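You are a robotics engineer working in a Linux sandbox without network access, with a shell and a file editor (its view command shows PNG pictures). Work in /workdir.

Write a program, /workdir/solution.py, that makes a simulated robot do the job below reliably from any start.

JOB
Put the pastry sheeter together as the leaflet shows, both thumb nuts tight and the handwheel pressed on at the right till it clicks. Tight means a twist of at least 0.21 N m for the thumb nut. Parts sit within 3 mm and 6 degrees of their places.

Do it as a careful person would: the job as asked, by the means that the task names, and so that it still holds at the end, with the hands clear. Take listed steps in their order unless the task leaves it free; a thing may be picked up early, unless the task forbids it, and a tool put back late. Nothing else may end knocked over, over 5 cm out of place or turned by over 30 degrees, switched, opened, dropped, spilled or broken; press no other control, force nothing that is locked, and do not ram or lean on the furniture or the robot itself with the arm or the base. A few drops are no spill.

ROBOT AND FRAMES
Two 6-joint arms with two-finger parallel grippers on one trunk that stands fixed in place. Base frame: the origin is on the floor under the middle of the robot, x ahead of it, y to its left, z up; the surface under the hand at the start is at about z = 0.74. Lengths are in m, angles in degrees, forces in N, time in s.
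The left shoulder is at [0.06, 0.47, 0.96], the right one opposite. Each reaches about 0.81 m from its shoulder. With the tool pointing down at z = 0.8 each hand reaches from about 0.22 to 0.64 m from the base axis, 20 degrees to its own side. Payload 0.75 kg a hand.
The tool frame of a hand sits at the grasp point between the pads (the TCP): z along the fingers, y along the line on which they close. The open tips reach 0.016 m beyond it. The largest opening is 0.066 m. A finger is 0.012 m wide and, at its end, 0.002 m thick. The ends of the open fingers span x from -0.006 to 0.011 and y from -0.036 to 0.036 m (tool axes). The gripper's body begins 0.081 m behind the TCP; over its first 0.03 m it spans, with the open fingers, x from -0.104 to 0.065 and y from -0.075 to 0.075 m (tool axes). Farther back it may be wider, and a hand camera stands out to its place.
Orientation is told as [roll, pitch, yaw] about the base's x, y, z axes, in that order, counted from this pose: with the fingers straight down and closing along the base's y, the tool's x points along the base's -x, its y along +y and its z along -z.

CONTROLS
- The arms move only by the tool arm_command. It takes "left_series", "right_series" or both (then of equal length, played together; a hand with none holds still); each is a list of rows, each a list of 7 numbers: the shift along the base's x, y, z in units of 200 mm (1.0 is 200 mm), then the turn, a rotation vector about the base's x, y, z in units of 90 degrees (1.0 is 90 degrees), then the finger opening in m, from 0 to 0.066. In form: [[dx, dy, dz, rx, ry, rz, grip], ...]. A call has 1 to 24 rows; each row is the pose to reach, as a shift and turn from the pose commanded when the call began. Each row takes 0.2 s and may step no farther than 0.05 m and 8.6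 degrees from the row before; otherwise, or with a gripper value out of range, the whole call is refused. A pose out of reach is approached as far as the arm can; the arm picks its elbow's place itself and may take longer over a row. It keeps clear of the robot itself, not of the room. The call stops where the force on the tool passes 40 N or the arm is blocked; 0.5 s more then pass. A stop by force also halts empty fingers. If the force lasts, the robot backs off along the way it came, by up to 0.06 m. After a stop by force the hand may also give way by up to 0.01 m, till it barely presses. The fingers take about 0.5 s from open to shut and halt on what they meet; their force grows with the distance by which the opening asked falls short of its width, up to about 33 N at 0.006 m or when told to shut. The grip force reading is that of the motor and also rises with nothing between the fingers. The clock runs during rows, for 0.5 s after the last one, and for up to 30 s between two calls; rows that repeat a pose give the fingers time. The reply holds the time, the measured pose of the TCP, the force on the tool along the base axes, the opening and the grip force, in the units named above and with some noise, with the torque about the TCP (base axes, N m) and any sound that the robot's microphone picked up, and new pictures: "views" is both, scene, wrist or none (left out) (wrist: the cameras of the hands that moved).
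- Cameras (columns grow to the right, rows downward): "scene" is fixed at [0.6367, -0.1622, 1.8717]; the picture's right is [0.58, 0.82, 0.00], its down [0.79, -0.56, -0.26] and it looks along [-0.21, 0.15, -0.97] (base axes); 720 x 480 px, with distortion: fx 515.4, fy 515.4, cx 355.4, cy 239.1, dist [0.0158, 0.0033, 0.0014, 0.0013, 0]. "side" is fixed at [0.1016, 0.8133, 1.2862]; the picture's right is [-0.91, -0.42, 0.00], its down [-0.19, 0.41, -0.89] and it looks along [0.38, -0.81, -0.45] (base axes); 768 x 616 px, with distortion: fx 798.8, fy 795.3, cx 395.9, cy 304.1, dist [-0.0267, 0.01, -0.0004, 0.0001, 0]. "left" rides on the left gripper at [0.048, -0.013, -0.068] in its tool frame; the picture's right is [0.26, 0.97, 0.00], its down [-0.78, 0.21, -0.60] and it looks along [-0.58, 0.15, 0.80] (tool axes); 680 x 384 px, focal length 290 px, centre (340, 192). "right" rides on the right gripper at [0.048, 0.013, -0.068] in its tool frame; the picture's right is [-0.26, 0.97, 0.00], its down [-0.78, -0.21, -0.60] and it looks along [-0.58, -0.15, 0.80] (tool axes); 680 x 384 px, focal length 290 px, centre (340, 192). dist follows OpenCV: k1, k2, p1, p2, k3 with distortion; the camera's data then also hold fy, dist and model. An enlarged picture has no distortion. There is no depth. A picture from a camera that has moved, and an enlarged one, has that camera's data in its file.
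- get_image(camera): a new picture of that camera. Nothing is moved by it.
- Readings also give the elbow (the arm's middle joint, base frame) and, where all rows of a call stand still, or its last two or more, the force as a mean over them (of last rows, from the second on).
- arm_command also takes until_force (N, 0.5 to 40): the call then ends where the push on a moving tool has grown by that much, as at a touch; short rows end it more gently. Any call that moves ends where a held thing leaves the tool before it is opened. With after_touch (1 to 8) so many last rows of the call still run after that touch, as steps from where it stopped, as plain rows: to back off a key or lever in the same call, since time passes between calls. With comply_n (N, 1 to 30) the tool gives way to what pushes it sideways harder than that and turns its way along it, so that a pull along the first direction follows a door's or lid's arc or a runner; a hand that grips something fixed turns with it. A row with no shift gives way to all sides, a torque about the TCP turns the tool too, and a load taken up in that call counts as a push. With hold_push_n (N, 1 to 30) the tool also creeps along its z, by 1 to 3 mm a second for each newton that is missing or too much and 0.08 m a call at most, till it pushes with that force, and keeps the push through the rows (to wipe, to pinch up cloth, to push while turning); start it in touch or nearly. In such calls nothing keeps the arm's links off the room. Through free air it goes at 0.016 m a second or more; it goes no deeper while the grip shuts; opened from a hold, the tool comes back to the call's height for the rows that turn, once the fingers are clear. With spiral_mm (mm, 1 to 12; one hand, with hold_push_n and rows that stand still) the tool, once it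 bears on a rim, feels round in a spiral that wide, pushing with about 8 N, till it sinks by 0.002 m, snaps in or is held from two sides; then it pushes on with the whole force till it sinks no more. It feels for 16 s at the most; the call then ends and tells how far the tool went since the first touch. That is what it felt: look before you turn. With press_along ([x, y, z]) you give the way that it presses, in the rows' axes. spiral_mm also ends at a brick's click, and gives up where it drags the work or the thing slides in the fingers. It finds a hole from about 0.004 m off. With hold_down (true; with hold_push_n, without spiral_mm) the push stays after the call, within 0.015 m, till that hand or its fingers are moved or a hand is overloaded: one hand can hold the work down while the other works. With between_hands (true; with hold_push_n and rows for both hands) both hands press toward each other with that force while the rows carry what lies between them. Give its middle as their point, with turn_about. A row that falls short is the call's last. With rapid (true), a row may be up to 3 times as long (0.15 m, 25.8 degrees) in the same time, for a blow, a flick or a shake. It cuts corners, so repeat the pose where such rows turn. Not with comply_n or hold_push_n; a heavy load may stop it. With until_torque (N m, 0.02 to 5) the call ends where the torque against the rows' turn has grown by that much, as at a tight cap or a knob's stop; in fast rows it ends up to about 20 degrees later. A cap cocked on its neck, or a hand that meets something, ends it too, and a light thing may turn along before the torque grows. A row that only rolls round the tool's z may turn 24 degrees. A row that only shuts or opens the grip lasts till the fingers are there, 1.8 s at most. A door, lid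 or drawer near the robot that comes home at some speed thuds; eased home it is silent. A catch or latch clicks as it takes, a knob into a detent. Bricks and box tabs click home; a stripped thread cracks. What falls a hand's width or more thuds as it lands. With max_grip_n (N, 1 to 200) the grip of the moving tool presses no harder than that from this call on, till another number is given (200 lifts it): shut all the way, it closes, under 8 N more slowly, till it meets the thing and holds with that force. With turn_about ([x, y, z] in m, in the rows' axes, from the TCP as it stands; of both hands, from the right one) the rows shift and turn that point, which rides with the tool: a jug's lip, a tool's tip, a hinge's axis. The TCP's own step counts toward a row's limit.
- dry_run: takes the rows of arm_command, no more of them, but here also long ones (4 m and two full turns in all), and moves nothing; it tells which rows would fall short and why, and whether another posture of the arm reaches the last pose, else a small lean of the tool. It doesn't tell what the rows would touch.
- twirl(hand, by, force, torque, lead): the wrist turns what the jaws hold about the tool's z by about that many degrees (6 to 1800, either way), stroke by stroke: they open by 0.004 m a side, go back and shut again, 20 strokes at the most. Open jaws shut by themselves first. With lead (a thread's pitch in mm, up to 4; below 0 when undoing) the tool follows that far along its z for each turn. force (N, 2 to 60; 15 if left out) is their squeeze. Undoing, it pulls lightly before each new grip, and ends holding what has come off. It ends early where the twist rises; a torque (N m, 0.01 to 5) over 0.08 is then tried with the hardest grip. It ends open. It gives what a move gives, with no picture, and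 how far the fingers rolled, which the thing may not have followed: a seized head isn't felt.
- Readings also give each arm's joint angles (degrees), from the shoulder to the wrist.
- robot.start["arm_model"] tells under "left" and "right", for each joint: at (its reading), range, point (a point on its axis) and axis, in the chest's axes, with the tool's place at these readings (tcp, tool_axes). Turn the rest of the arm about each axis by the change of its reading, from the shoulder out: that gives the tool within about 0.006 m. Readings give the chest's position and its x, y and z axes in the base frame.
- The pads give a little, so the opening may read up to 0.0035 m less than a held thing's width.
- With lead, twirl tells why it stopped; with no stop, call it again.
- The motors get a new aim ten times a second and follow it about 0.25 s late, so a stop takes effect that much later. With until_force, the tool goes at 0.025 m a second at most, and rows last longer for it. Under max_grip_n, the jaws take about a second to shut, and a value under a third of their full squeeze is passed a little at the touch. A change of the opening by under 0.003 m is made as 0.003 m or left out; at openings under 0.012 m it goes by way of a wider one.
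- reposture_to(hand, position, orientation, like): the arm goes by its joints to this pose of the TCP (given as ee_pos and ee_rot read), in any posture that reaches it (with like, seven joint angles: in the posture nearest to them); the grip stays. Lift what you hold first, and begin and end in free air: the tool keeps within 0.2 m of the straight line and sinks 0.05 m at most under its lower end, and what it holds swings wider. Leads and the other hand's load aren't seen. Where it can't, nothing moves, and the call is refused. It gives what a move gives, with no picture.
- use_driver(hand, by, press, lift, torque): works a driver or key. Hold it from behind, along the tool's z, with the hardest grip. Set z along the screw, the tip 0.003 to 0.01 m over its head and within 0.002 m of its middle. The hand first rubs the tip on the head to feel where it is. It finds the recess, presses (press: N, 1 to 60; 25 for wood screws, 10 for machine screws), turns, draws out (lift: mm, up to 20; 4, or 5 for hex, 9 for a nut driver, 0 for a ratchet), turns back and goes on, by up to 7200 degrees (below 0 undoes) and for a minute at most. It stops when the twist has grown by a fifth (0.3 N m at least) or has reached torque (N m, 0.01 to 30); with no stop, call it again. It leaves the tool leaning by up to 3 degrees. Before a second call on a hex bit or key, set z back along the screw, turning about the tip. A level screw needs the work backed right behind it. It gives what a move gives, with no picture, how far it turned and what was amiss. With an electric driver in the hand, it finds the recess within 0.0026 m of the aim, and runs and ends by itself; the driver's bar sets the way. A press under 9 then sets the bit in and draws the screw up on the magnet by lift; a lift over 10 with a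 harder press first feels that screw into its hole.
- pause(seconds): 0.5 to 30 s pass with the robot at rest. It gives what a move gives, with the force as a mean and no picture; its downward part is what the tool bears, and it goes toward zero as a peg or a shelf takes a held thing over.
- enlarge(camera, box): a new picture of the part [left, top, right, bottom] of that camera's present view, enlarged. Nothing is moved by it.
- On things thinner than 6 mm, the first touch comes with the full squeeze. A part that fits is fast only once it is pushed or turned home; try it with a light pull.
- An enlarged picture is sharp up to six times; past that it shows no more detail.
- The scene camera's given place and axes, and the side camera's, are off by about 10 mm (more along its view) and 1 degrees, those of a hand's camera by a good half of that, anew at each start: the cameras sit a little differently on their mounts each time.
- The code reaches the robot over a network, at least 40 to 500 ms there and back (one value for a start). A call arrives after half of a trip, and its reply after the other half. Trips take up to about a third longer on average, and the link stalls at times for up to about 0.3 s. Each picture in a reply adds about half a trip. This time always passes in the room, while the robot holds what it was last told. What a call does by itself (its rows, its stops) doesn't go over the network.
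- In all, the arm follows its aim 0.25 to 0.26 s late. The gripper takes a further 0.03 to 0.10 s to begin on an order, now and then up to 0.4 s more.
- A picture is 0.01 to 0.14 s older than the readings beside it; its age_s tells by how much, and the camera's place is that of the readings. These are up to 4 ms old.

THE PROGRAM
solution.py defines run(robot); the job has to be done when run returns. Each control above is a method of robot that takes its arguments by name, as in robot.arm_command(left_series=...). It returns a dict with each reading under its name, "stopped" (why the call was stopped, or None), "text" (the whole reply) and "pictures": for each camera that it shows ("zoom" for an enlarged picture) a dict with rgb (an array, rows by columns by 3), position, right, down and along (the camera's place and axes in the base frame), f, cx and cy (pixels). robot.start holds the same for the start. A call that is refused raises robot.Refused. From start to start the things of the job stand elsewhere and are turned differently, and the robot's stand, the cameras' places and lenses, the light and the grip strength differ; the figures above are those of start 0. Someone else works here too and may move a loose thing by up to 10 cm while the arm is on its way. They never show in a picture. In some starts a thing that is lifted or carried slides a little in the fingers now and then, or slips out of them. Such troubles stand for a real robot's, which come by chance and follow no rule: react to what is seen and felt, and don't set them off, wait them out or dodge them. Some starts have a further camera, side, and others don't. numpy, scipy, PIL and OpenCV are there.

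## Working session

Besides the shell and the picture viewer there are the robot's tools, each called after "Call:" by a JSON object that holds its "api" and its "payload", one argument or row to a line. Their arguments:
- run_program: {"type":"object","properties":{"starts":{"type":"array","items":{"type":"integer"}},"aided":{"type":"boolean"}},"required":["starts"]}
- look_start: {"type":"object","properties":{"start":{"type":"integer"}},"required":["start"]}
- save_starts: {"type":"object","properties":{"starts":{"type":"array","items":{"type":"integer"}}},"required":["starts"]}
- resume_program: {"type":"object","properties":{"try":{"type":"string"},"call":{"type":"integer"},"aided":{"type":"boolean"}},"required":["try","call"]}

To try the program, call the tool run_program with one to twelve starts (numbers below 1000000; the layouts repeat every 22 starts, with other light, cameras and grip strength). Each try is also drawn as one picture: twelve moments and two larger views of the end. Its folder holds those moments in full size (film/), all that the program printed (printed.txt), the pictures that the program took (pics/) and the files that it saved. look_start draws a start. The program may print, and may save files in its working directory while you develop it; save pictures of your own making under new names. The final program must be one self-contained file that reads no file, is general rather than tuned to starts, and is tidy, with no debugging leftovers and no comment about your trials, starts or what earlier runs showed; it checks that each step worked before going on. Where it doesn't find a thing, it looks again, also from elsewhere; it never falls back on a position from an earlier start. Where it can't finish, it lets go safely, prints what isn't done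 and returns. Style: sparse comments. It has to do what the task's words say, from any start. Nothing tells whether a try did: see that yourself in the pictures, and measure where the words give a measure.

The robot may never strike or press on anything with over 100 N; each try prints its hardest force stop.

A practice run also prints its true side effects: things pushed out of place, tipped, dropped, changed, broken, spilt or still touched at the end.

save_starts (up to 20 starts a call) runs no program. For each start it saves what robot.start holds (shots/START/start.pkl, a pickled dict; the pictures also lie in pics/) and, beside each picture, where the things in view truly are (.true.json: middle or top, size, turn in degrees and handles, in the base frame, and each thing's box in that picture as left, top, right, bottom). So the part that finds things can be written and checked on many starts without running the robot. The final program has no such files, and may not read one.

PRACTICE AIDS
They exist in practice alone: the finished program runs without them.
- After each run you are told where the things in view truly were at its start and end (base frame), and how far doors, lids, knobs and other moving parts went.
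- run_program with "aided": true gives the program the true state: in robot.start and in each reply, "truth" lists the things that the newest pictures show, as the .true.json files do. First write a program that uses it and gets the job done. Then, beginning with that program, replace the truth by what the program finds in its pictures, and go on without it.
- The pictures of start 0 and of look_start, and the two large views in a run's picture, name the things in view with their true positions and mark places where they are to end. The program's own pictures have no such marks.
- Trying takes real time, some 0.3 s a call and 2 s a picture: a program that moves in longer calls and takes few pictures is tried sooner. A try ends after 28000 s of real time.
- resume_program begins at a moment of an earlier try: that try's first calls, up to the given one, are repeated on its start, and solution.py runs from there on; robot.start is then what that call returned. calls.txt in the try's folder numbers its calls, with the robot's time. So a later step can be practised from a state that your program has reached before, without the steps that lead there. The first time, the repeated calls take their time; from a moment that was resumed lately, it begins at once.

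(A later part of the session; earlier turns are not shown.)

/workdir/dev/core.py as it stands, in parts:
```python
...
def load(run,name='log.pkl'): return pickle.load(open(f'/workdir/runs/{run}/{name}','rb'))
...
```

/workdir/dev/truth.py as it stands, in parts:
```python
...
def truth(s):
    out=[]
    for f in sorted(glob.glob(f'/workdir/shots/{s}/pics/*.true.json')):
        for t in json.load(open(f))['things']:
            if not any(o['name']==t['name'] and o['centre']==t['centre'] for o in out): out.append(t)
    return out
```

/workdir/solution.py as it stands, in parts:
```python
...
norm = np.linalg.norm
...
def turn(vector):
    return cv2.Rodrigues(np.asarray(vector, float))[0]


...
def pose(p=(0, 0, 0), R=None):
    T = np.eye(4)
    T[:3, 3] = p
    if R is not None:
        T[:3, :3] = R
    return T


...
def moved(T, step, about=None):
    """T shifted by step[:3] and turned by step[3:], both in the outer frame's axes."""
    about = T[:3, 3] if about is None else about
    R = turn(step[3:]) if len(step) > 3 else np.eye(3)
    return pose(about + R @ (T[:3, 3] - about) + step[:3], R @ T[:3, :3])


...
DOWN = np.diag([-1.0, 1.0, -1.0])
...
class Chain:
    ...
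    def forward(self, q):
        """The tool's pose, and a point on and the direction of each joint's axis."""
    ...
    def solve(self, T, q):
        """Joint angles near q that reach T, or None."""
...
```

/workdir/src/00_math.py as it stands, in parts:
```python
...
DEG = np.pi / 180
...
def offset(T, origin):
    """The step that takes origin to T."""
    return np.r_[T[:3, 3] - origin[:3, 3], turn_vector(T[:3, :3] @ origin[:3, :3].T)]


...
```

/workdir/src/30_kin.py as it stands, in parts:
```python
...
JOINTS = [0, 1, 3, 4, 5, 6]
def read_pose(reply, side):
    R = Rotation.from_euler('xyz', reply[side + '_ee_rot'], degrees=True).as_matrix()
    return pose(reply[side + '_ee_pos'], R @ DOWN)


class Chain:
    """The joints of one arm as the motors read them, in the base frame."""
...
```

```bash
cd /workdir && cat dev/core.py dev/pm.py dev/ex1.py dev/truth.py sheet.py
```

```text
import glob,sys,pickle,time,json
sys.path.insert(0,'/workdir'); sys.path.insert(0,'/workdir/dev')
for _f in sorted(glob.glob('/workdir/src/*.py')):
    exec(compile(open(_f).read(),_f,'exec'))
from sheet import sheet
np.set_printoptions(suppress=True,precision=2,linewidth=170)
def load(run,name='log.pkl'): return pickle.load(open(f'/workdir/runs/{run}/{name}','rb'))
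def draw(shot,view,bodies,others=(),up=1,gap=3,gamma=0.8,crop=None,reach=0.6*MM):
    im=(255*(view.rgb[...,::-1]/255.)**gamma).astype(np.uint8)
    im=cv2.resize(im,None,fx=up,fy=up,interpolation=cv2.INTER_CUBIC)
    one=Shot(shot.T,[view],shot.riders); allp=[]
    for b in bodies:
        P,t=one.visible(view,b,others,gap)
        if not len(P): continue
        m=Matches(one,view,b,P,t,reach); s=m.support(); allp.append(m.uv)
        for (u,v),q in zip((m.uv+0.5)*up-0.5,s):
            cv2.circle(im,(int(round(u*16)),int(round(v*16))),int(8*up**.5),(0,255,0) if q>0.4 else (255,0,255),-1,cv2.LINE_AA,4)
    if crop is not None and allp:
        p=np.vstack(allp)*up; lo=np.maximum(p.min(0)-crop,0).astype(int); hi=(p.max(0)+crop).astype(int)
        im=im[lo[1]:hi[1],lo[0]:hi[0]]
    return im
from core import *
class NS(dict):
    __getattr__=dict.__getitem__
def frame(p):
    s=Shape(); s.box((-p.bx,p.bx),(-100,100),(0,p.bz),p.bb)
    for i,j in itertools.product((-1,1),(-1,1)):
        s.lathe((i*p.px,j*p.py,0),Z,[(p.bz,p.pr),(p.ps,p.pr)])
        s.lathe((i*p.px,j*p.py,0),Z,[(p.ps,p.nr),(p.pz-3,p.nr),(p.pz,1.2)],rings=[0])
        s.prism(1,(j*p.y0,j*p.y1),[(i*p.ui,p.bz),(i*p.uo,p.bz),(i*p.uo,p.ut),(i*(p.ui+p.cx),p.ut),(i*p.ui,p.ut-p.cz)])
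        s.box((i*p.ra,i*p.rb),(j*p.r0,j*p.r1),(p.bz,p.rz))
    for j in(-1,1):
        s.box((-p.ui,p.ui),(j*p.y0,j*p.y1),(p.bz,p.fz))
        s.lathe((-j*p.sx,j*p.sy,0),Z,[(p.ut,p.sr),(p.sz-p.sc,p.sr),(p.sz,p.st)],rings=[0,2])
        s.box((-p.g1,-p.g0),(j*p.h0,j*p.h1),(p.gb,p.gt))
        s.box((-p.g3,-p.g2),(j*p.h0,j*p.h2),(p.gb,p.gf))
        s.box((-p.g2,-p.g0),(j*p.h1,j*p.h2),(p.gb,p.ge))
        s.box((-p.g2,-p.g1),(j*p.h0,j*p.h1),(p.gb,p.gs))
    return s.done()
P={}
P['frame']=NS(bx=85.1,bz=12,bb=1.7,px=62,py=78,pr=7,ps=72.1,nr=3.5,pz=84,y0=78.1,y1=91.9,ui=12.1,uo=29.9,ut=131.9,cx=1.7,cz=3.2,ra=23.8,rb=27.1,r0=30.2,r1=59.8,rz=17.7,fz=37,sx=21,sy=85,sr=3.85,sz=152.1,sc=1.5,st=2.9,
  g0=29.9,g1=33.4,g2=38.4,g3=42.3,h0=73.1,h1=80.5,h2=84.4,gb=87,gt=127,gf=121,ge=123,gs=91)
def block(p):
    s=Shape(0.35); notch=p.get('nf')
    for (y0,y1),w,c,cz in(((-p.t,-p.g),p.w,p.c,p.cz),((-p.g,p.g),p.k,p.kc,p.kz),((p.g,p.t),p.w,p.c,p.cz)):
        top=notch or p.h
        s.prism(1,(y0,y1),[(i*x,z) for i in(-1,1) for x,z in((w-c,0),(w,cz),(w,top))])
        if notch:
            for i in(-1,1): s.prism(1,(y0,y1),[(i*x,z) for x,z in((p.n,top),(w,top),(w,p.h),(p.n+p.m,p.h),(p.n,p.h-p.mz))])
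    return s.done()
P['bearing']=NS(t=10.5,g=7.6,w=17,k=11.4,c=1.5,cz=1.5,kc=1.5,kz=1.5,h=27,nf=14,n=6.5,m=2.5,mz=3)
P['gap']=NS(P['bearing'],h=41,nf=28)
P['top']=NS(t=10.5,g=7.6,w=17,k=11.4,c=1.5,cz=1.5,kc=1.5,kz=1.5,h=27)
def roller(p):
    s=Shape(); s.lathe((0,0,0),Y,[(-p.l,p.r-p.c),(p.cl-p.l,p.r),(p.l-p.cl,p.r),(p.l,p.r-p.c)])
    s.lathe((0,0,0),Y,[(p.l,p.s),(p.e,p.s)]); s.lathe((0,0,0),Y,[(-p.e2,p.s),(-p.l,p.s)])
    if 'tip' in p: s.lathe((0,0,0),Y,[(-p.tip,p.tr),(p.tl-p.tip,p.k),(-p.e2,p.k)],rings=[0,2])
    return s.done()
P['wood']=NS(l=73,r=19,c=2,cl=2,s=6,e=100,e2=100)
P['steel']=NS(P['wood'],tip=117,tr=2.5,tl=4,k=4.5)
def table(p):
    s=Shape(); s.box((-p.w,p.w),(-p.l,p.l),(p.z0,p.z1))
    for i in(-1,1):
        s.box((-p.w,p.w),(i*p.li,i*p.l),(p.z1,p.h))
        s.box((i*p.s0,i*p.s1),(-p.sl,p.sl),(0,p.z0))
        s.box((-p.tw,p.tw),(i*p.l,i*p.e),(p.z0,p.z1)); s.ring((0,i*p.hy,p.z1),Z,p.hr)
    return s.done()
P['table']=NS(w=28,l=67,z0=10,z1=13,li=65,h=23,s0=23,s1=25,sl=62,tw=12,e=89,hy=78.5,hr=4.5)
def guard(p): return Shape().box((-p.t,p.t),(-p.l,p.l),(0,p.h),0.5).done()
P['guard']=NS(t=1.5,l=79.5,h=45)
def bridge(p):
    s=Shape(); s.box((-p.w,p.w),(-p.l,p.l),(0,p.t)); s.box((-p.hw,p.hw),(-p.hl,p.hl),(p.t,p.h),p.b)
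    for j in(-1,1): s.ring((-j*p.x,j*p.y,p.t),Z,p.r)
    return s.done()
P['bridge']=NS(w=30,l=96,t=6,hw=7,hl=35,h=28,b=2.5,x=21,y=85.5,r=5)
def nut(p):
    s=Shape(0.35); s.lathe((0,0,0),Z,[(0,p.hr),(p.hh,p.hr)]); s.lathe((0,0,0),Z,[(p.hh,p.r-p.c),(p.hh+p.c,p.r),(p.h-p.c,p.r),(p.h,p.r-p.c)],rings=[0,3])
    s.ring((0,0,p.h),Z,p.b); s.ring((0,0,0),Z,p.b0)
    return s.done()
P['nut']=NS(hr=8,hh=6,r=14.2,c=0.6,h=18,b=4.2,b0=4.8)
def wheel(p):
    s=Shape(); s.lathe((0,0,0),Y,[(-p.t,p.r-p.c),(p.cl-p.t,p.r),(p.t-p.cl,p.r),(p.t,p.r-p.c)])
    s.lathe((0,0,0),Y,[(p.t,p.hr),(p.hl,p.hr)],rings=[1]); s.lathe((0,0,0),Y,[(-p.ho,p.hr),(-p.t,p.hr)],rings=[0])
    for j in(-1,1): s.ring((0,j*p.t,0),Y,p.ri)
    s.ring((0,p.hl,0),Y,p.b)
    return s.done()
P['wheel']=NS(t=6,r=38,c=2.5,cl=2.5,hr=10,hl=14,ho=7,ri=30,b=5.5)
def pan(p):
    s=Shape()
    s.box((-p.w,p.w),(-p.l,p.l),(0,p.fl))
    for i in(-1,1):
        s.box((i*p.wi,i*p.w),(-p.l,p.l),(p.fl,p.h)); s.box((-p.wi,p.wi),(i*p.li,i*p.l),(p.fl,p.h))
    return s.done()
P['pan']=NS(w=22.5,l=75,fl=2,wi=20,li=72.5,h=16)
def mat(p): return Shape(2).box((-p.x,p.x),(-p.y,p.y),(-15,0),p.b).done()
P['mat']=NS(x=170,y=420,b=3)
B=dict(frame=frame,bearing=block,gap=block,top=block,wood=roller,steel=roller,table=table,guard=guard,bridge=bridge,nut=nut,wheel=wheel,pan=pan,mat=mat)
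from scipy.spatial import cKDTree
def calibrate(build,p,obs,fixed=(),reaches=(2,1.2,0.8,0.6,0.5,0.4),ps=1.0,verbose=True):
    """obs: list of (shot, body, others); body pose is refitted per entry"""
    keys=[k for k in p if k not in fixed]; p0=np.array([p[k] for k in keys],float)
    for reach in reaches:
        S=build(p); alt=[build(NS(p,**{k:p[k]+0.04})) for k in keys]
        n=len(keys); H=np.eye(n)/ps**2; b=(p0-[p[k] for k in keys])/ps**2; sc=[]
        for shots,body,others in obs:
            body.shape=S
            f=fit(body,shots,[body],others,reach*MM,stiffness(0.01,0.1)); sc.append(f.score)
            A=np.zeros((n+6,n+6)); A[n:,n:]=stiffness(0.01,0.1); c=np.zeros(n+6)
            for shot in shots:
              eye=apply(inv(body.T),shot.T[:3,3]); outs=[a.outline(eye) for a in alt]
              trees=[cKDTree(np.c_[o[0],0.002*np.abs(o[1])]) for o in outs]
              for view in shot.views:
                Pw,t=shot.visible(view,body,others,4)
                if len(Pw)<3: continue
                m=Matches(shot,view,body,Pw,t,reach*MM); Pw,r,g=m.residuals()
                spread=np.maximum(m.reach*0.4,0.8)[:,None]
                w=m.weight*np.exp(-0.5*(r/spread)**2); w/=w.sum(1,keepdims=True)+0.12; w/=2+(0.1*MM/m.pixel[:,None])**2
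                tl=t@body.T[:3,:3]; J=[]
                for o,tr in zip(outs,trees):
                    _,i=tr.query(np.c_[m.local,0.002*np.abs(tl)]); d=o[0][i]-m.local; d-=tl*(d*tl).sum(1)[:,None]
                    d[norm(d,axis=1)>0.1*MM]=0
                    J.append(((d@body.T[:3,:3].T)*g).sum(1)/0.04)
                J=np.c_[np.array(J).T,g,np.cross(Pw-body.T[:3,3],g)]
                A+=J.T@(J*w.sum(1)[:,None]); c+=J.T@(w*r).sum(1)
            K=A[:n,n:]@np.linalg.inv(A[n:,n:]); H+=A[:n,:n]-K@A[n:,:n]; b+=c[:n]-K@c[n:]
        d=1.3*np.linalg.solve(H,b)
        for k,x in zip(keys,d): p[k]=p[k]+x
    sd=np.sqrt(np.diag(np.linalg.inv(H)))
    if verbose: print(', '.join(f'{k}={p[k]:.2f}'+('?' if s>0.15 else '') for k,s in zip(keys,sd)),'\n scores',np.round(sc,2))
    S=build(p)
    for o in obs: o[1].shape=S
    return S

def rough_fingers(opening):
    s=Shape()
    for j in(-1,1):
        o=opening*500
        s.solid([(x,j*(o+y),z) for xs,ys,z in(((-4,9),(0,2.5),16),((-25,28),(0,22),-42),((-25,28),(0,22),-60)) for x in xs for y in ys])
    return s.done()
def tool_of(reply,side,pic): return inv(camera_pose(pic))@read_pose(reply,side)
import pickle,time
class Ex:
    def __init__(s,robot,side):
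        s.r=robot; s.side=side; st=robot.start; s.last=st; s.g=0.066; s.ch=Chain(st,side)
        s.cmd=read_pose(st,side); s.pic=st['pictures'][side]; s.mount=inv(read_pose(st,side))@camera_pose(s.pic)
    @property
    def q(s): return np.array(s.last[s.side+'_joint angles'])[JOINTS]*DEG
    def ok(s,T):
        q=s.q
        for k in np.linspace(0,1,12)[1:]:
            q=s.ch.solve(blend(s.cmd,T,k),q)
            if q is None or s.ch.slack(q)<3*DEG or q[4]<12*DEG: return False
        return True
    def go(s,T,g=None,hold=1,**kw):
        if g is not None: s.g=g
        while True:
            d=offset(T,s.cmd); n=max(1,int(np.ceil(max(norm(d[:3])/0.04,norm(d[3:])/DEG/8)))); m=min(n,24-hold)
            rows=[[float(x) for x in np.r_[d[:3]*k/n/0.2,d[3:]*k/n/(np.pi/2),s.g]] for k in range(1,m+1)]; rows+=[rows[-1]]*hold
            s.last=s.r.arm_command(**{s.side+'_series':rows},**kw); s.cmd=moved(s.cmd,d*m/n)
            if s.last['stopped']: print('STOP',s.last['stopped'])
            if m==n: return s.last
    def zoom(s,uv,z):
        w,h=340/z,192/z; u=np.clip(uv[0],w,680-w); v=np.clip(uv[1],h,384-h)
        return s.r.enlarge(camera=s.side,box=[int(round(x)) for x in(u-w,v-h,u+w,v+h)])['pictures']['zoom']
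    def aim(s,P,R,dist,uv=(340,110)):
        ray=unit([(uv[0]-340)/290.4,(uv[1]-192)/290.4,1])
        return pose(P-R@apply(s.mount,ray*dist),R)
    def rec(s): return dict(side=s.side,cmd=s.cmd.copy(),reply={k:v for k,v in s.last.items() if k not in('pictures','text')})
import json,glob,numpy as np
def truth(s):
    out=[]
    for f in sorted(glob.glob(f'/workdir/shots/{s}/pics/*.true.json')):
        for t in json.load(open(f))['things']:
            if not any(o['name']==t['name'] and o['centre']==t['centre'] for o in out): out.append(t)
    return out
import sys, cv2, numpy as np
def sheet(files, out, cols=3, w=640, labels=None):
    ims=[]
    for i,f in enumerate(files):
        im=cv2.imread(f) if isinstance(f,str) else f
        h=int(round(im.shape[0]*w/im.shape[1]))
        im=cv2.resize(im,(w,h),interpolation=cv2.INTER_AREA if w<im.shape[1] else cv2.INTER_CUBIC)
        lab=labels[i] if labels else (f[-28:] if isinstance(f,str) else str(i))
        cv2.putText(im,str(lab),(4,14),0,0.45,(0,0,0),3);cv2.putText(im,str(lab),(4,14),0,0.45,(0,255,255),1)
        ims.append(im)
    H=max(i.shape[0] for i in ims)
    ims=[cv2.copyMakeBorder(i,0,H-i.shape[0],0,0,0) for i in ims]
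    while len(ims)%cols: ims.append(np.zeros_like(ims[0]))
    cv2.imwrite(out,np.vstack([np.hstack(ims[i:i+cols]) for i in range(0,len(ims),cols)]))
if __name__=='__main__':
    sheet(sys.argv[4:],sys.argv[1],int(sys.argv[2]),int(sys.argv[3]))
```

View /workdir/start0/pics/000_side.png

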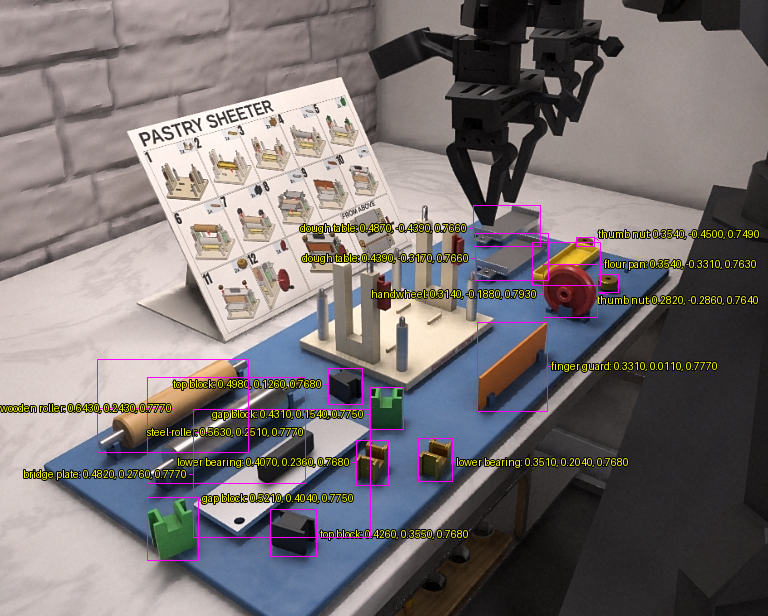

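```bash
cd /workdir && cat dev/kin2.py dev/fr1.py dev/fr2.py dev/loc1.py dev/cal_frame.py; tail -45 solution.py; ls v; python3 -c "
import sys; sys.path.insert(0,'dev')
from truth import truth
for t in truth(0): print(t)
"
```

```text
from pm import *
import pm
W,_=pickle.load(open('/workdir/dev/pnp1.pkl','rb'))
def mount_of(st,side):
    ch=Chain(st,side); return inv(ch.tool)@camera_pose(st['pictures'][side])
def qof(cal,e):
    q=np.array(e['reply'][e['side']+'_joint angles'])[JOINTS]*DEG
    return cal.chain.solve(camera_pose(e['pics'][0])@inv(cal.mount0),q)
if __name__=='__main__':
  out={}
  for st in('0','1','12'):
    D=load('007_start'+st); Wb=W['006_start'+st]; res=pickle.load(open(f'loc1_{st}.pkl','rb'))
    for side in('left','right'):
        cal=Calibration(Chain(D['start'],side),inv(Wb),mount_of(D['start'],side)); err=[]
        if st=='0': print(cal.mount0.round(4).tolist())
        for i,T,sc,n in res:
            e=D['log'][i]
            if e['side']!=side: continue
            q=qof(cal,e); d=offset(T,cal.camera(q)); err.append(norm(d[:3])*1000)
            f=Fit(T,[],stiffness(0.1*MM,0.02*DEG)); cal.learn(q,f)
        print(st,side,'base',cal.x[:3]*1000,cal.x[3:6]/DEG,'dq',cal.x[6:12]/DEG,'mount',cal.x[12:15]*1000,cal.x[15:]/DEG,'sd',np.sqrt(np.diag(cal.covariance))[12:15]*1000)
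        print('   ',np.round(err,1))
        out[st,side]=dict(x=cal.x,cams={i:cal.camera(qof(cal,e)) for i,e in enumerate(D['log']) if e['side']==side},mount=cal.mount)
  pickle.dump(out,open('kin2.pkl','wb'))
from kin2 import *
D=load('008_start0'); ch=Chain(D['start'],'left')
for i,e in enumerate(D['fine']):
    q=np.array(e['reply']['left_joint angles'])[JOINTS]*DEG; q=ch.solve(read_pose(e['reply'],'left'),q); qc=ch.solve(e['cmd'],q)
    if i==0: q0=qc
    if 18<=i<52: print(i,(qc-q0)/DEG,(q-qc)/DEG,e['reply']['left_contact_force'])
for st in('0','1','12'):
  D=load('007_start'+st)
  for side in('left','right'):
    ch=Chain(D['start'],side); E=[];S=[];qp=None
    for e in D['log']:
        if e['side']!=side or e['tag']!='frame': continue
        q=np.array(e['reply'][side+'_joint angles'])[JOINTS]*DEG; qc=ch.solve(e['cmd'],q); qb=ch.solve(blend(e['cmd'],qp,0.1),q) if qp is not None else None
        if qb is not None: E.append((q-qc)/DEG); S.append(np.sign(qc-qb))
        qp=e['cmd']
    E=np.array(E);S=np.array(S)
    print(st,side,'mean',E.mean(0),'lag',(E*S).mean(0),'sd',E.std(0))
from core import *
D=load(sys.argv[1]); ch=Chain(D['start'],'left'); np.set_printoptions(precision=1)
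for e in D['out']:
    T=read_pose(e['reply'],'left'); q=np.array(e['reply']['left_joint angles'])[JOINTS]*DEG; q=ch.solve(T,q); qc=ch.solve(e['cmd'],q); d=offset(T,e.get('goal',e['cmd']))
    f=lambda v,p:' '.join(f'{x:5.{p}f}' for x in v)
    print(f"{e['tag']:18s}",f(d[:3]*1000,1),'|',f(d[3:]/DEG,1),'|',f((q-qc)/DEG,2),'|',f(e['reply']['left_contact_force'],0))
from pm import *
W,_=pickle.load(open('pnp1.pkl','rb'))
F=Body(frame(P['frame']),pose()); fing=rough_fingers(0.066)
out={}
for st in sys.argv[1:]:
    D=load('007_start'+st); Wb=W['006_start'+st]; res=[]; t=time.time()
    for i,e in enumerate(D['log']):
        if e['tag']!='frame': continue
        T0=inv(Wb)@camera_pose(e['pics'][0])
        shot=Shot(T0.copy(),[View(p) for p in e['pics']],[Body(fing,tool_of(e['reply'],e['side'],e['pics'][0]),margin=0.004)])
        f=search(shot,[shot],[F],[],stiffness(0.012,2.5*DEG),0.004)
        d=offset(shot.T,T0); res.append((i,f.T,f.score,f.count))
        if i%4==0: print(st,e['side'],i,f'{f.score:.2f}',f.count,d[:3]*1000,d[3:]/DEG)
    print(time.time()-t,np.round([r[2] for r in res],2))
    pickle.dump(res,open(f'loc1_{st}.pkl','wb'))
from pm import *
W,C=pickle.load(open('pnp0.pkl','rb'))
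obs=[];S=frame(P['frame'])
for (r,i),T in C.items():
    L=load(r)['log']; ids=[i]+([7,8] if i==1 else [])
    shot=Shot(T,[View(L[k]['pic']) for k in ids]); obs.append(([shot],Body(S,pose()),[]))
t=time.time()
calibrate(frame,P['frame'],obs,fixed=['g0'],reaches=(2.5,2,1.5,1.2,1,0.8,0.6,0.6)); print(time.time()-t)
pickle.dump(dict(P['frame']),open('p_frame.pkl','wb'))
pickle.dump((W,{k:inv(o[1].T)@o[0][0].T for k,o in zip(C,obs)}),open('pnp1.pkl','wb'))
ims=[draw(obs[i][0][0],obs[i][0][0].views[k],[obs[i][1]],up=2) for i,k in((1,1),(2,2),(3,1),(2,0))]
sheet(ims,'../v/a.png',2,1000)
    def __init__(s,robot,side):
        s.r=robot; s.side=side; st=robot.start; s.last=st; s.g=0.066; s.ch=Chain(st,side)
        s.cmd=read_pose(st,side); s.pic=st['pictures'][side]; s.mount=inv(read_pose(st,side))@camera_pose(s.pic)
    @property
    def q(s): return np.array(s.last[s.side+'_joint angles'])[JOINTS]*DEG
    def ok(s,T):
        q=s.q
        for k in np.linspace(0,1,12)[1:]:
            q=s.ch.solve(blend(s.cmd,T,k),q)
            if q is None or s.ch.slack(q)<3*DEG or q[4]<12*DEG: return False
        return True
    def go(s,T,g=None,hold=1,**kw):
        if g is not None: s.g=g
        while True:
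            d=offset(T,s.cmd); n=max(1,int(np.ceil(max(norm(d[:3])/0.04,norm(d[3:])/DEG/8)))); m=min(n,24-hold)
            rows=[[float(x) for x in np.r_[d[:3]*k/n/0.2,d[3:]*k/n/(np.pi/2),s.g]] for k in range(1,m+1)]; rows+=[rows[-1]]*hold
            s.last=s.r.arm_command(**{s.side+'_series':rows},**kw); s.cmd=moved(s.cmd,d*m/n)
            if s.last['stopped']: print('STOP',s.last['stopped'])
            if m==n: return s.last
    def zoom(s,uv,z):
        w,h=340/z,192/z; u=np.clip(uv[0],w,680-w); v=np.clip(uv[1],h,384-h)
        return s.r.enlarge(camera=s.side,box=[int(round(x)) for x in(u-w,v-h,u+w,v+h)])['pictures']['zoom']
    def aim(s,P,R,dist,uv=(340,110)):
        ray=unit([(uv[0]-340)/290.4,(uv[1]-192)/290.4,1])
        return pose(P-R@apply(s.mount,ray*dist),R)
    def rec(s): return dict(side=s.side,cmd=s.cmd.copy(),reply={k:v for k,v in s.last.items() if k not in('pictures','text')})
def run(robot):
    st=robot.start; L=Ex(robot,'left'); out=[]
    def rec(tag): e=L.rec(); e['tag']=tag; out.append(e)
    def still(tag,n=2):
        for i in range(n): L.go(L.cmd,hold=0); rec(tag+' still')
        L.last=robot.pause(seconds=2); rec(tag+' pause')
    still('start',1)
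    P=pose([0.45,0.08,0.98],DOWN)
    for k,d in enumerate(([0,0,0.04],[0,0,-0.03],[0.04,0,0],[-0.04,0,0],[0,0.04,0],[0,-0.04,0])):
        L.go(moved(P,np.array(d)),hold=0); L.go(P,hold=0); rec(f'from {d}'); still('   ')
    for k in range(8):
        L.go(moved(L.cmd,Z*-0.003),hold=0); rec('down3')
    rng=np.random.default_rng(0)
    for k in range(4):
        G=moved(P,np.r_[rng.normal(0,0.015,3),rng.normal(0,0.03,3)])
        L.go(G,hold=0); rec('servo0'); out[-1]['goal']=G
        for i in range(7):
            L.go(moved(L.cmd,offset(G,read_pose(L.last,'left'))*0.9),hold=0); rec('  servo'); out[-1]['goal']=G
    pickle.dump(dict(out=out,start=dict(st)),open('log.pkl','wb'))
a.png
b.png
{'name': 'flour pan', 'centre': [0.354, -0.331, 0.763], 'size': [0.15, 0.045, 0.016], 'yaw': -101.0, 'tilt': 0, 'foot_top_z': [0.755, 0.771]}
{'name': 'lower bearing', 'centre': [0.407, 0.236, 0.768], 'size': [0.021, 0.034, 0.027], 'yaw': -177.0, 'tilt': 0, 'foot_top_z': [0.755, 0.781], 'box': [350, 119, 383, 147]}
{'name': 'lower bearing', 'centre': [0.351, 0.204, 0.768], 'size': [0.021, 0.034, 0.027], 'yaw': -1.0, 'tilt': 0, 'foot_top_z': [0.755, 0.781], 'box': [339, 67, 375, 99]}
{'name': 'gap block', 'centre': [0.431, 0.154, 0.775], 'size': [0.021, 0.034, 0.041], 'yaw': 113.0, 'tilt': 0, 'foot_top_z': [0.755, 0.796], 'box': [285, 116, 309, 157]}
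{'name': 'gap block', 'centre': [0.521, 0.404, 0.775], 'size': [0.021, 0.034, 0.041], 'yaw': -32.0, 'tilt': 0, 'foot_top_z': [0.755, 0.796], 'box': [427, 209, 445, 244]}
{'name': 'top block', 'centre': [0.498, 0.126, 0.768], 'size': [0.021, 0.034, 0.027], 'yaw': -110.0, 'tilt': 0, 'foot_top_z': [0.755, 0.782], 'box': [254, 155, 282, 189]}
{'name': 'top block', 'centre': [0.426, 0.355, 0.768], 'size': [0.021, 0.034, 0.027], 'yaw': 93.0, 'tilt': 0, 'foot_top_z': [0.755, 0.782], 'box': [427, 151, 456, 181]}
{'name': 'steel roller', 'centre': [0.563, 0.251, 0.777], 'size': [0.038, 0.038, 0.217], 'yaw': -11.0, 'tilt': 90, 'foot_top_z': [0.756, 0.798], 'box': [275, 201, 401, 254]}
{'name': 'wooden roller', 'centre': [0.643, 0.243, 0.777], 'size': [0.038, 0.038, 0.2], 'yaw': -11.0, 'tilt': 90, 'foot_top_z': [0.756, 0.798], 'box': [266, 236, 375, 282]}
{'name': 'dough table', 'centre': [0.439, -0.317, 0.766], 'size': [0.178, 0.056, 0.023], 'yaw': -101.0, 'tilt': 0, 'foot_top_z': [0.755, 0.778]}
{'name': 'dough table', 'centre': [0.487, -0.439, 0.766], 'size': [0.178, 0.056, 0.023], 'yaw': -102.0, 'tilt': 0, 'foot_top_z': [0.755, 0.778]}
{'name': 'finger guard', 'centre': [0.331, 0.011, 0.777], 'size': [0.159, 0.003, 0.045], 'yaw': -101.0, 'tilt': 0, 'foot_top_z': [0.755, 0.8], 'box': [142, 0, 257, 55]}
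{'name': 'bridge plate', 'centre': [0.482, 0.276, 0.777], 'size': [0.192, 0.06, 0.028], 'yaw': -101.0, 'tilt': 0, 'foot_top_z': [0.763, 0.791], 'box': [305, 141, 435, 222]}
{'name': 'thumb nut', 'centre': [0.282, -0.286, 0.764], 'size': [0.029, 0.029, 0.018], 'yaw': -101.0, 'tilt': 0, 'foot_top_z': [0.755, 0.773]}
{'name': 'thumb nut', 'centre': [0.354, -0.45, 0.749], 'size': [0.029, 0.029, 0.018], 'yaw': 172.0, 'tilt': 0, 'foot_top_z': [0.74, 0.758]}
{'name': 'handwheel', 'centre': [0.314, -0.188, 0.793], 'size': [0.076, 0.076, 0.047], 'yaw': -11.0, 'tilt': 90, 'foot_top_z': [0.753, 0.833]}
```

```bash
cd /workdir/dev && cat > fr2.py <<'E'
from core import *
D=load(sys.argv[1]); ch=Chain(D['start'],'left'); np.set_printoptions(precision=1)
for e in D['out']:
    T=read_pose(e['reply'],'left'); q=np.array(e['reply']['left_joint angles'])[JOINTS]*DEG; d=offset(T,e.get('goal',e['cmd'])); c=offset(T,e['cmd'])
    f=lambda v,p:' '.join(f'{x:5.{p}f}' for x in v)
    print(f"{e['tag'][:18]:18s}",f(d[:3]*1000,1),'|',f(d[3:]/DEG,1),'|',f(c[:3]*1000,0),'|',f(q/DEG,1),'|',f(e['reply']['left_contact_force'],0), e['reply']['time'], e['reply']['stopped'] or '')
print(D['start']['arm_model']['left'])
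E
python3 fr2.py 009_start3 | grep -v "   still\|    pause"; head -20 ../runs/009_start3/calls.txt
```

```text
start still         -0.2  -0.1   0.0 |  -0.1   0.1   0.0 |    -0    -0     0 |  64.3  38.5  46.2   0.1  96.2  64.1 |    -0     1    -1 0.8 
start pause         -0.2  -0.1   0.0 |  -0.1   0.1   0.0 |    -0    -0     0 |  64.3  38.5  46.2   0.1  96.2  64.1 |    -0     1    -1 3.3 
from [0, 0, 0.04]   -9.7  -2.8 -18.0 |   1.0   1.5   0.2 |   -10    -3   -18 |  45.8  45.1  38.7   0.4  97.9  46.0 |    13   -14     3 6.0 
from [0, 0, -0.03] -10.3  -2.3 -11.2 |   0.5   1.0   0.1 |   -10    -2   -11 |  45.8  44.2  39.2   0.4  97.7  45.9 |    -6     6    -4 11.8 
from [0.04, 0, 0]  -19.9  -3.2 -16.0 |   0.8   1.4  -0.0 |   -20    -3   -16 |  46.6  42.4  43.5   0.5  95.8  46.6 |    13   -13     3 17.8 
from [-0.04, 0, 0] -24.5  -2.4   2.0 |  -0.6  -0.0   0.1 |   -25    -2     2 |  46.9  39.3  45.5   0.5  94.8  47.0 |   -11    11    -5 23.5 
from [0, 0.04, 0]  -22.4   0.1   2.7 |  -0.6  -0.0   0.0 |   -22     0     3 |  46.5  39.1  45.7   0.5  94.7  46.5 |   -11    11    -3 29.1 
from [0, -0.04, 0] -23.2  -2.5 -16.6 |   0.6   1.2  -0.1 |   -23    -3   -17 |  46.8  41.1  45.8   0.5  94.4  46.7 |    12   -13     3 35.0 
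down3              -24.3  -1.2 -16.4 |   0.7   1.2  -0.1 |   -24    -1   -16 |  46.7  40.6  47.3   0.5  93.5  46.6 |    13   -14     3 39.8 
down3              -24.3  -0.9 -16.2 |   0.7   1.2  -0.1 |   -24    -1   -16 |  46.7  40.5  48.0   0.5  92.9  46.6 |    12   -14     3 40.6 
down3              -24.9   0.1 -16.6 |   0.7   1.2  -0.1 |   -25     0   -17 |  46.7  40.2  49.2   0.5  92.0  46.5 |    12   -13     3 41.3 
down3              -25.1   0.3 -15.9 |   0.7   1.2  -0.1 |   -25     0   -16 |  46.7  40.0  49.8   0.5  91.5  46.5 |     8    -8     1 42.1 
down3              -25.0   0.4 -16.5 |   0.6   1.2  -0.1 |   -25     0   -16 |  46.7  40.0  50.6   0.5  90.7  46.5 |    11   -13     3 43.1 
down3              -24.8   0.4 -15.9 |   0.6   1.2  -0.1 |   -25     0   -16 |  46.7  40.0  51.1   0.5  90.2  46.5 |    12   -12     3 43.8 
down3              -24.6  -0.3 -13.7 |   0.5   1.1  -0.1 |   -25    -0   -14 |  46.7  40.0  51.3   0.5  89.8  46.5 |    10   -12     2 44.6 
down3              -24.8   0.1 -14.8 |   0.5   1.1  -0.1 |   -25     0   -15 |  46.7  40.0  52.0   0.5  89.2  46.5 |    10   -11     1 45.3 
servo0             -24.3   3.1 -16.6 |   0.4   1.2  -0.1 |   -24     3   -17 |  46.7  39.9  46.1  -0.2  94.6  47.1 |    -2     4    -4 46.1 
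  servo             -4.3  -2.3  16.2 |  -1.5  -1.2  -0.1 |   -26     0     1 |  45.7  45.0  30.4  -0.6 102.2  46.1 |   -12    12    -5 46.9 
  servo             -0.6  -0.1   1.5 |   0.1   0.0  -0.1 |   -26     1     1 |  45.4  47.6  28.3  -0.8 103.7  45.6 |   -12    12    -5 47.7 
  servo              0.7  -0.6  -1.9 |   0.2   0.1  -0.0 |   -26    -0    -1 |  45.3  47.9  28.4  -0.8 103.3  45.7 |     5    -5     4 48.6 
  servo              0.7  -0.7  -5.0 |   0.3   0.2   0.2 |   -25    -1    -6 |  45.3  47.9  29.1  -0.8 102.9  45.8 |    -8     6    -4 49.4 
  servo              0.7  -0.6  -6.3 |   0.4   0.3   0.2 |   -24    -1   -12 |  45.3  47.9  29.3  -0.8 102.8  45.8 |    10   -11     4 50.1 
  servo             -0.2   0.5  -6.4 |   0.7   0.6  -0.1 |   -25    -1   -17 |  45.3  47.9  29.3  -0.8 103.2  45.5 |    11   -11     3 50.9 
  servo              0.1  -0.2  -5.4 |   0.3   0.4  -0.1 |   -24    -1   -22 |  45.3  47.7  29.5  -0.7 102.8  45.6 |     9    -8     1 51.6 
servo0             -25.7  -0.9 -16.2 |   0.6   1.1   0.0 |   -26    -1   -16 |  44.0  38.7  52.0   1.2  88.2  44.1 |    11   -12     2 52.6 
  servo             -5.4   0.6  15.6 |  -1.2  -0.9  -0.0 |   -28    -0     1 |  42.5  40.6  42.6   1.2  93.0  42.5 |   -12    12    -5 53.4 
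  servo              0.4   0.1   2.4 |  -0.5  -0.1  -0.0 |   -27    -0     2 |  42.1  43.1  40.5   1.2  93.8  42.2 |   -13    11    -6 54.1 
  servo              1.6   0.6   0.9 |  -0.0   0.1   0.0 |   -26     0     2 |  42.0  43.9  39.3   1.0  94.5  42.2 |    -9     9    -2 54.9 
  servo              1.6   0.6   0.5 |  -0.0   0.1   0.0 |   -24     1     3 |  42.0  44.0  39.4   1.0  94.5  42.2 |     5    -4     4 55.6 
  servo              0.8   1.0  -6.3 |   0.4   0.3   0.0 |   -24     2    -4 |  42.1  44.0  40.6   0.8  93.7  42.3 |     7    -5     3 56.4 
  servo             -0.6   0.5  -5.4 |   0.6   0.5   0.1 |   -24     2    -8 |  42.3  44.0  40.4   0.8  94.1  42.4 |     4    -4     2 57.2 
  servo              0.2  -0.1  -4.3 |   0.4   0.2   0.1 |   -24     2   -12 |  42.3  44.0  40.3   0.8  93.9  42.4 |     6    -6     1 58.0 
servo0             -23.5   2.1 -12.9 |   0.5   1.1  -0.1 |   -24     2   -13 |  49.4  32.8  63.2   0.7  83.4  48.7 |    10   -11     3 59.2 
  servo             -7.7  -0.7  14.4 |  -1.6  -0.8  -0.1 |   -29     1     3 |  48.4  33.2  57.4   0.5  86.1  47.7 |    -9    11    -3 60.1 
  servo              0.9  -1.0   1.1 |  -0.2  -0.4  -0.1 |   -27     0     2 |  47.9  36.0  55.1   0.1  87.0  47.2 |   -10    10    -3 60.8 
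  servo              1.6  -0.6   0.7 |  -0.1  -0.3  -0.1 |   -26    -0     3 |  47.8  36.2  54.9   0.1  87.2  47.1 |     0    -1     2 61.6 
  servo              0.7   1.0   0.1 |   0.4   0.0   0.1 |   -25     1     3 |  47.8  36.2  54.9   0.0  87.6  47.3 |    -9     9    -3 62.3 
  servo              0.3   0.9  -0.2 |   0.3   0.2   0.1 |   -25     2     3 |  47.8  36.3  54.9   0.2  87.7  47.3 |    -2     3     0 63.1 
  servo              1.3  -0.4  -0.7 |  -0.0  -0.1   0.1 |   -24     1     2 |  47.8  36.3  55.0   0.2  87.2  47.3 |     4    -4     3 63.9 
  servo              0.3   0.6  -3.5 |   0.3   0.2   0.1 |   -24     2    -1 |  47.8  36.3  55.5   0.2  87.0  47.3 |     5    -5     3 64.6 
servo0             -26.4   0.3   2.4 |  -1.3   0.0  -0.1 |   -26     0     2 |  45.9  36.5  50.8  -1.4  92.7  46.3 |   -10    10    -4 65.4 
  servo             -2.9   1.6  -0.4 |   0.1   0.2  -0.3 |   -27     2     2 |  44.4  42.8  40.0  -2.5  98.2  44.3 |   -12    12    -4 66.1 
  servo              0.4  -0.0   0.3 |   0.2  -0.0   0.0 |   -26     2     2 |  44.3  44.2  37.3  -2.7  99.5  44.5 |   -12    12    -5 66.9 
  servo              0.4  -0.0   0.4 |   0.3  -0.0   0.0 |   -26     2     3 |  44.3  44.3  37.1  -2.7  99.6  44.5 |   -12    12    -5 67.7 
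  servo              1.1  -0.7  -3.3 |   0.2  -0.1   0.0 |   -24     1    -1 |  44.3  44.4  37.7  -2.7  98.8  44.5 |     6    -7     4 68.4 
  servo              0.7  -0.4  -4.5 |   0.3  -0.0   0.0 |   -24     0    -5 |  44.3  44.4  38.0  -2.7  98.8  44.5 |     3    -4     2 69.2 
  servo             -2.0  -0.5  -3.2 |   0.1   0.8  -0.1 |   -26    -0    -8 |  44.3  44.3  37.8  -2.1  99.4  44.5 |    -9     8    -5 69.9 
  servo             -1.1   0.5  -3.3 |   0.3   0.7   0.1 |   -27     0   -11 |  44.2  44.3  37.8  -2.2  99.5  44.6 |    -8     6    -5 70.7 
{'at': [64.28, 38.53, 0.0, 46.18, 0.11, 96.19, 64.13], 'range': [[-175.0, 175.0], [-104.0, 70.0], [0.0, 0.0], [2.0, 178.0], [-175.0, 175.0], [-105.0, 126.0], [-175.0, 175.0]], 'point': [[0.06, 0.47, -0.0481], [0.06, 0.47, 0.0], [0.06, 0.47, 0.0], [0.1613, 0.2597, 0.1976], [0.2478, 0.0802, 0.216], [0.291, -0.0095, 0.2252], [0.2901, -0.0081, 0.1205]], 'axis': [[0.0, 0.0, -1.0], [0.9009, 0.434, 0.0], [0.0, 0.0, 0.0], [0.9009, 0.434, 0.0], [-0.4321, 0.8971, -0.0921], [0.901, 0.4338, -0.0018], [0.0085, -0.0134, 0.9999]], 'slides': [False, False, False, False, False, False, False], 'tcp': [0.2894, -0.0068, 0.0255], 'tool_axes': [[-1.0, 0.002, 0.0077], [0.0021, 0.9999, 0.0133], [-0.0077, 0.0134, -0.9999]]}
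1 0.8 s arm_command
2 3.3 s pause
3 5.0 s arm_command
4 6.0 s arm_command
5 6.8 s arm_command
6 7.5 s arm_command
7 10.1 s pause
8 10.9 s arm_command
9 11.8 s arm_command
10 12.6 s arm_command
11 13.3 s arm_command
12 15.9 s pause
13 16.8 s arm_command
14 17.8 s arm_command
15 18.6 s arm_command
16 19.4 s arm_command
17 21.9 s pause
18 22.8 s arm_command
19 23.5 s arm_command
20 24.3 s arm_command
```

```bash
cd /workdir && cat > dev/mk.sh <<'E'
#!/bin/bash
# mk.sh extra files... -> solution.py
cd /workdir; cat src/*.py "$@" > solution.py
E
chmod +x dev/mk.sh
cat > dev/x_fr.py <<'E'
import pickle
def run(robot):
    st=robot.start; S=('left','right'); ch={s:Chain(st,s) for s in S}; cmd={s:read_pose(st,s) for s in S}; out=[]
    qc={s:ch[s].rest.copy() for s in S}
    def go(goal,tag,n=None,hold=0):
        rows={}
        d={s:offset(ch[s].forward(goal[s])[0],cmd[s]) for s in S}
        n=n or max(max(1,int(np.ceil(max(norm(v[:3])/0.03,norm(v[3:])/DEG/6)))) for v in d.values())
        for s in S:
            rows[s+'_series']=[[float(x) for x in np.r_[d[s][:3]*min(k/n,1)/0.2,d[s][3:]*min(k/n,1)/(np.pi/2),0.066]] for k in range(1,n+1+hold)]
            cmd[s]=moved(cmd[s],d[s]); qc[s]=goal[s].copy()
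        r=robot.arm_command(**rows); out.append(dict(tag=tag,qc=dict(qc),reply={k:v for k,v in r.items() if k!='pictures'}))
    rng=np.random.default_rng(0)
    for p,tilt in(((0.36,0.17,0.98),0),((0.42,0.14,0.99),30)):
        q0={s:ch[s].solve(pose(np.array(p)*[1,k,1],turn(-Y*tilt*DEG)@DOWN),ch[s].rest) for s,k in zip(S,(1,-1))}
        go(q0,'to'); go(q0,'still')
        for sign,n in((1,10),(-1,18),(1,8)):
            for i in range(n): go({s:qc[s]+sign*0.15*DEG for s in S},'ramp')
        for i in range(24):
            go({s:q0[s]+rng.normal(0,1.2*DEG,6) for s in S},'rand',n=[1,4][i%2])
            if i%4==0: go(qc,'still',hold=3)
    pickle.dump(dict(out=out,start=dict(st)),open('log.pkl','wb'))
E
dev/mk.sh dev/x_fr.py
python3 - <<'E'
import sys; sys.path.insert(0,'/workdir/dev')
from truth import truth
import numpy as np
for s in range(22):
    T=truth(s); g=[t for t in T if t['name']=='finger guard']
    w=[t for t in T if t['name']=='wooden roller']
    g=g[0]; a=np.radians(g['yaw']+90); a=(a+np.pi/2)%np.pi-np.pi/2; R=np.array([[np.cos(a),-np.sin(a)],[np.sin(a),np.cos(a)]]); c=np.array(g['centre'][:2])+R@[0.171,-0.007]
    L=np.array([.06,.47]);Rr=np.array([.06,-.47]); d=lambda p:f'{np.linalg.norm(p-L):.2f}/{np.linalg.norm(p-Rr):.2f}'
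    o=lambda n:' '.join(d(np.array(t['centre'][:2])) for t in T if t['name']==n)
    print(s,f'yaw {np.degrees(a):3.0f} c {c[0]:.2f},{c[1]:5.2f}',d(c),'Lup',d(c+R@[0,.085]),'Rup',d(c-R@[0,.085]),'back',d(c+R@[.062,0]),'wood',o('wooden roller'),'brid',o('bridge plate'),'pan',o('flour pan'),'tab',o('dough table'))
E
```

```text
0 yaw -11 c 0.50,-0.03 0.66/0.62 Lup 0.61/0.69 Rup 0.72/0.55 back 0.71/0.66 wood 0.63/0.92 brid 0.46/0.86 pan 0.85/0.33 tab 0.87/0.41 1.00/0.43
1 yaw   0 c 0.56, 0.04 0.66/0.71 Lup 0.61/0.77 Rup 0.72/0.65 back 0.71/0.75 wood 0.60/1.00 brid 0.44/0.91 pan 0.86/0.45 tab 0.88/0.54 0.98/0.59
2 yaw  -2 c 0.52,-0.03 0.68/0.64 Lup 0.63/0.70 Rup 0.75/0.58 back 0.73/0.68 wood 0.60/0.92 brid 0.45/0.84 pan 0.99/0.38 tab 0.96/0.47 1.05/0.58
3 yaw  -8 c 0.50,-0.12 0.74/0.56 Lup 0.68/0.62 Rup 0.80/0.50 back 0.78/0.60 wood 0.64/0.85 brid 0.49/0.77 pan 0.95/0.32 tab 0.97/0.40 1.06/0.52
4 yaw   8 c 0.46,-0.14 0.73/0.52 Lup 0.65/0.57 Rup 0.81/0.48 back 0.76/0.57 wood 0.53/0.78 brid 0.43/0.68 pan 1.01/0.37 tab 1.00/0.44 1.03/0.53
5 yaw   7 c 0.48,-0.01 0.63/0.62 Lup 0.56/0.68 Rup 0.70/0.57 back 0.67/0.67 wood 0.50/0.90 brid 0.36/0.81 pan 0.89/0.40 tab 0.89/0.48 0.99/0.62
6 yaw   4 c 0.46,-0.01 0.63/0.61 Lup 0.56/0.67 Rup 0.70/0.55 back 0.66/0.65 wood 0.50/0.89 brid 0.35/0.81 pan 0.88/0.37 tab 0.88/0.45 0.98/0.55
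7 yaw   2 c 0.45,-0.05 0.65/0.57 Lup 0.58/0.63 Rup 0.72/0.51 back 0.69/0.61 wood 0.52/0.86 brid 0.38/0.77 pan 0.90/0.33 tab 0.93/0.41 1.03/0.55
8 yaw  -2 c 0.53,-0.02 0.68/0.65 Lup 0.62/0.72 Rup 0.74/0.60 back 0.72/0.70 wood 0.60/0.94 brid 0.45/0.85 pan 0.89/0.40 tab 0.90/0.49 1.02/0.59
9 yaw   3 c 0.52, 0.01 0.65/0.66 Lup 0.59/0.72 Rup 0.72/0.61 back 0.69/0.71 wood 0.56/0.94 brid 0.40/0.85 pan 0.88/0.42 tab 0.89/0.51 1.03/0.64
10 yaw   6 c 0.47, 0.05 0.59/0.66 Lup 0.53/0.73 Rup 0.66/0.61 back 0.63/0.71 wood 0.49/0.95 brid 0.34/0.86 pan 0.84/0.41 tab 0.84/0.50 0.94/0.61
11 yaw  -2 c 0.51,-0.03 0.67/0.63 Lup 0.61/0.69 Rup 0.73/0.57 back 0.72/0.67 wood 0.58/0.92 brid 0.43/0.83 pan 0.89/0.38 tab 0.90/0.46 1.03/0.53
12 yaw   9 c 0.46,-0.15 0.74/0.52 Lup 0.66/0.56 Rup 0.82/0.48 back 0.77/0.57 wood 0.54/0.77 brid 0.44/0.66 pan 1.02/0.38 tab 1.01/0.45 1.11/0.61
13 yaw   1 c 0.46, 0.02 0.60/0.64 Lup 0.54/0.70 Rup 0.66/0.57 back 0.64/0.68 wood 0.51/0.93 brid 0.35/0.85 pan 0.83/0.36 tab 0.84/0.45 0.89/0.53
14 yaw -14 c 0.49,-0.22 0.81/0.50 Lup 0.76/0.56 Rup 0.87/0.44 back 0.86/0.55 wood 0.72/0.78 brid 0.57/0.70 pan 1.06/0.27 tab 0.99/0.40 1.16/0.47
15 yaw   3 c 0.48,-0.08 0.69/0.57 Lup 0.62/0.63 Rup 0.76/0.52 back 0.72/0.62 wood 0.55/0.85 brid 0.41/0.76 pan 0.98/0.37 tab 0.89/0.46 1.07/0.52
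16 yaw   9 c 0.43, 0.05 0.56/0.64 Lup 0.49/0.70 Rup 0.63/0.58 back 0.60/0.68 wood 0.43/0.92 brid 0.29/0.84 pan 0.83/0.39 tab 0.82/0.47 0.90/0.55
17 yaw  -9 c 0.48,-0.04 0.66/0.61 Lup 0.61/0.68 Rup 0.72/0.54 back 0.71/0.64 wood 0.60/0.90 brid 0.45/0.84 pan 0.85/0.32 tab 0.88/0.40 0.94/0.48
18 yaw -10 c 0.55,-0.03 0.70/0.65 Lup 0.65/0.72 Rup 0.75/0.59 back 0.75/0.69 wood 0.67/0.95 brid 0.51/0.87 pan 0.88/0.37 tab 0.90/0.46 1.01/0.52
19 yaw  -2 c 0.55,-0.09 0.74/0.62 Lup 0.68/0.68 Rup 0.81/0.57 back 0.79/0.67 wood 0.64/0.90 brid 0.49/0.80 pan 0.98/0.39 tab 0.98/0.49 1.02/0.58
20 yaw -14 c 0.50,-0.17 0.77/0.53 Lup 0.72/0.60 Rup 0.83/0.47 back 0.82/0.58 wood 0.71/0.83 brid 0.55/0.75 pan 0.97/0.28 tab 0.99/0.37 1.11/0.50
21 yaw  -3 c 0.53,-0.13 0.76/0.58 Lup 0.70/0.64 Rup 0.82/0.53 back 0.80/0.63 wood 0.65/0.86 brid 0.50/0.76 pan 1.07/0.35 tab 1.00/0.45 1.10/0.60
```

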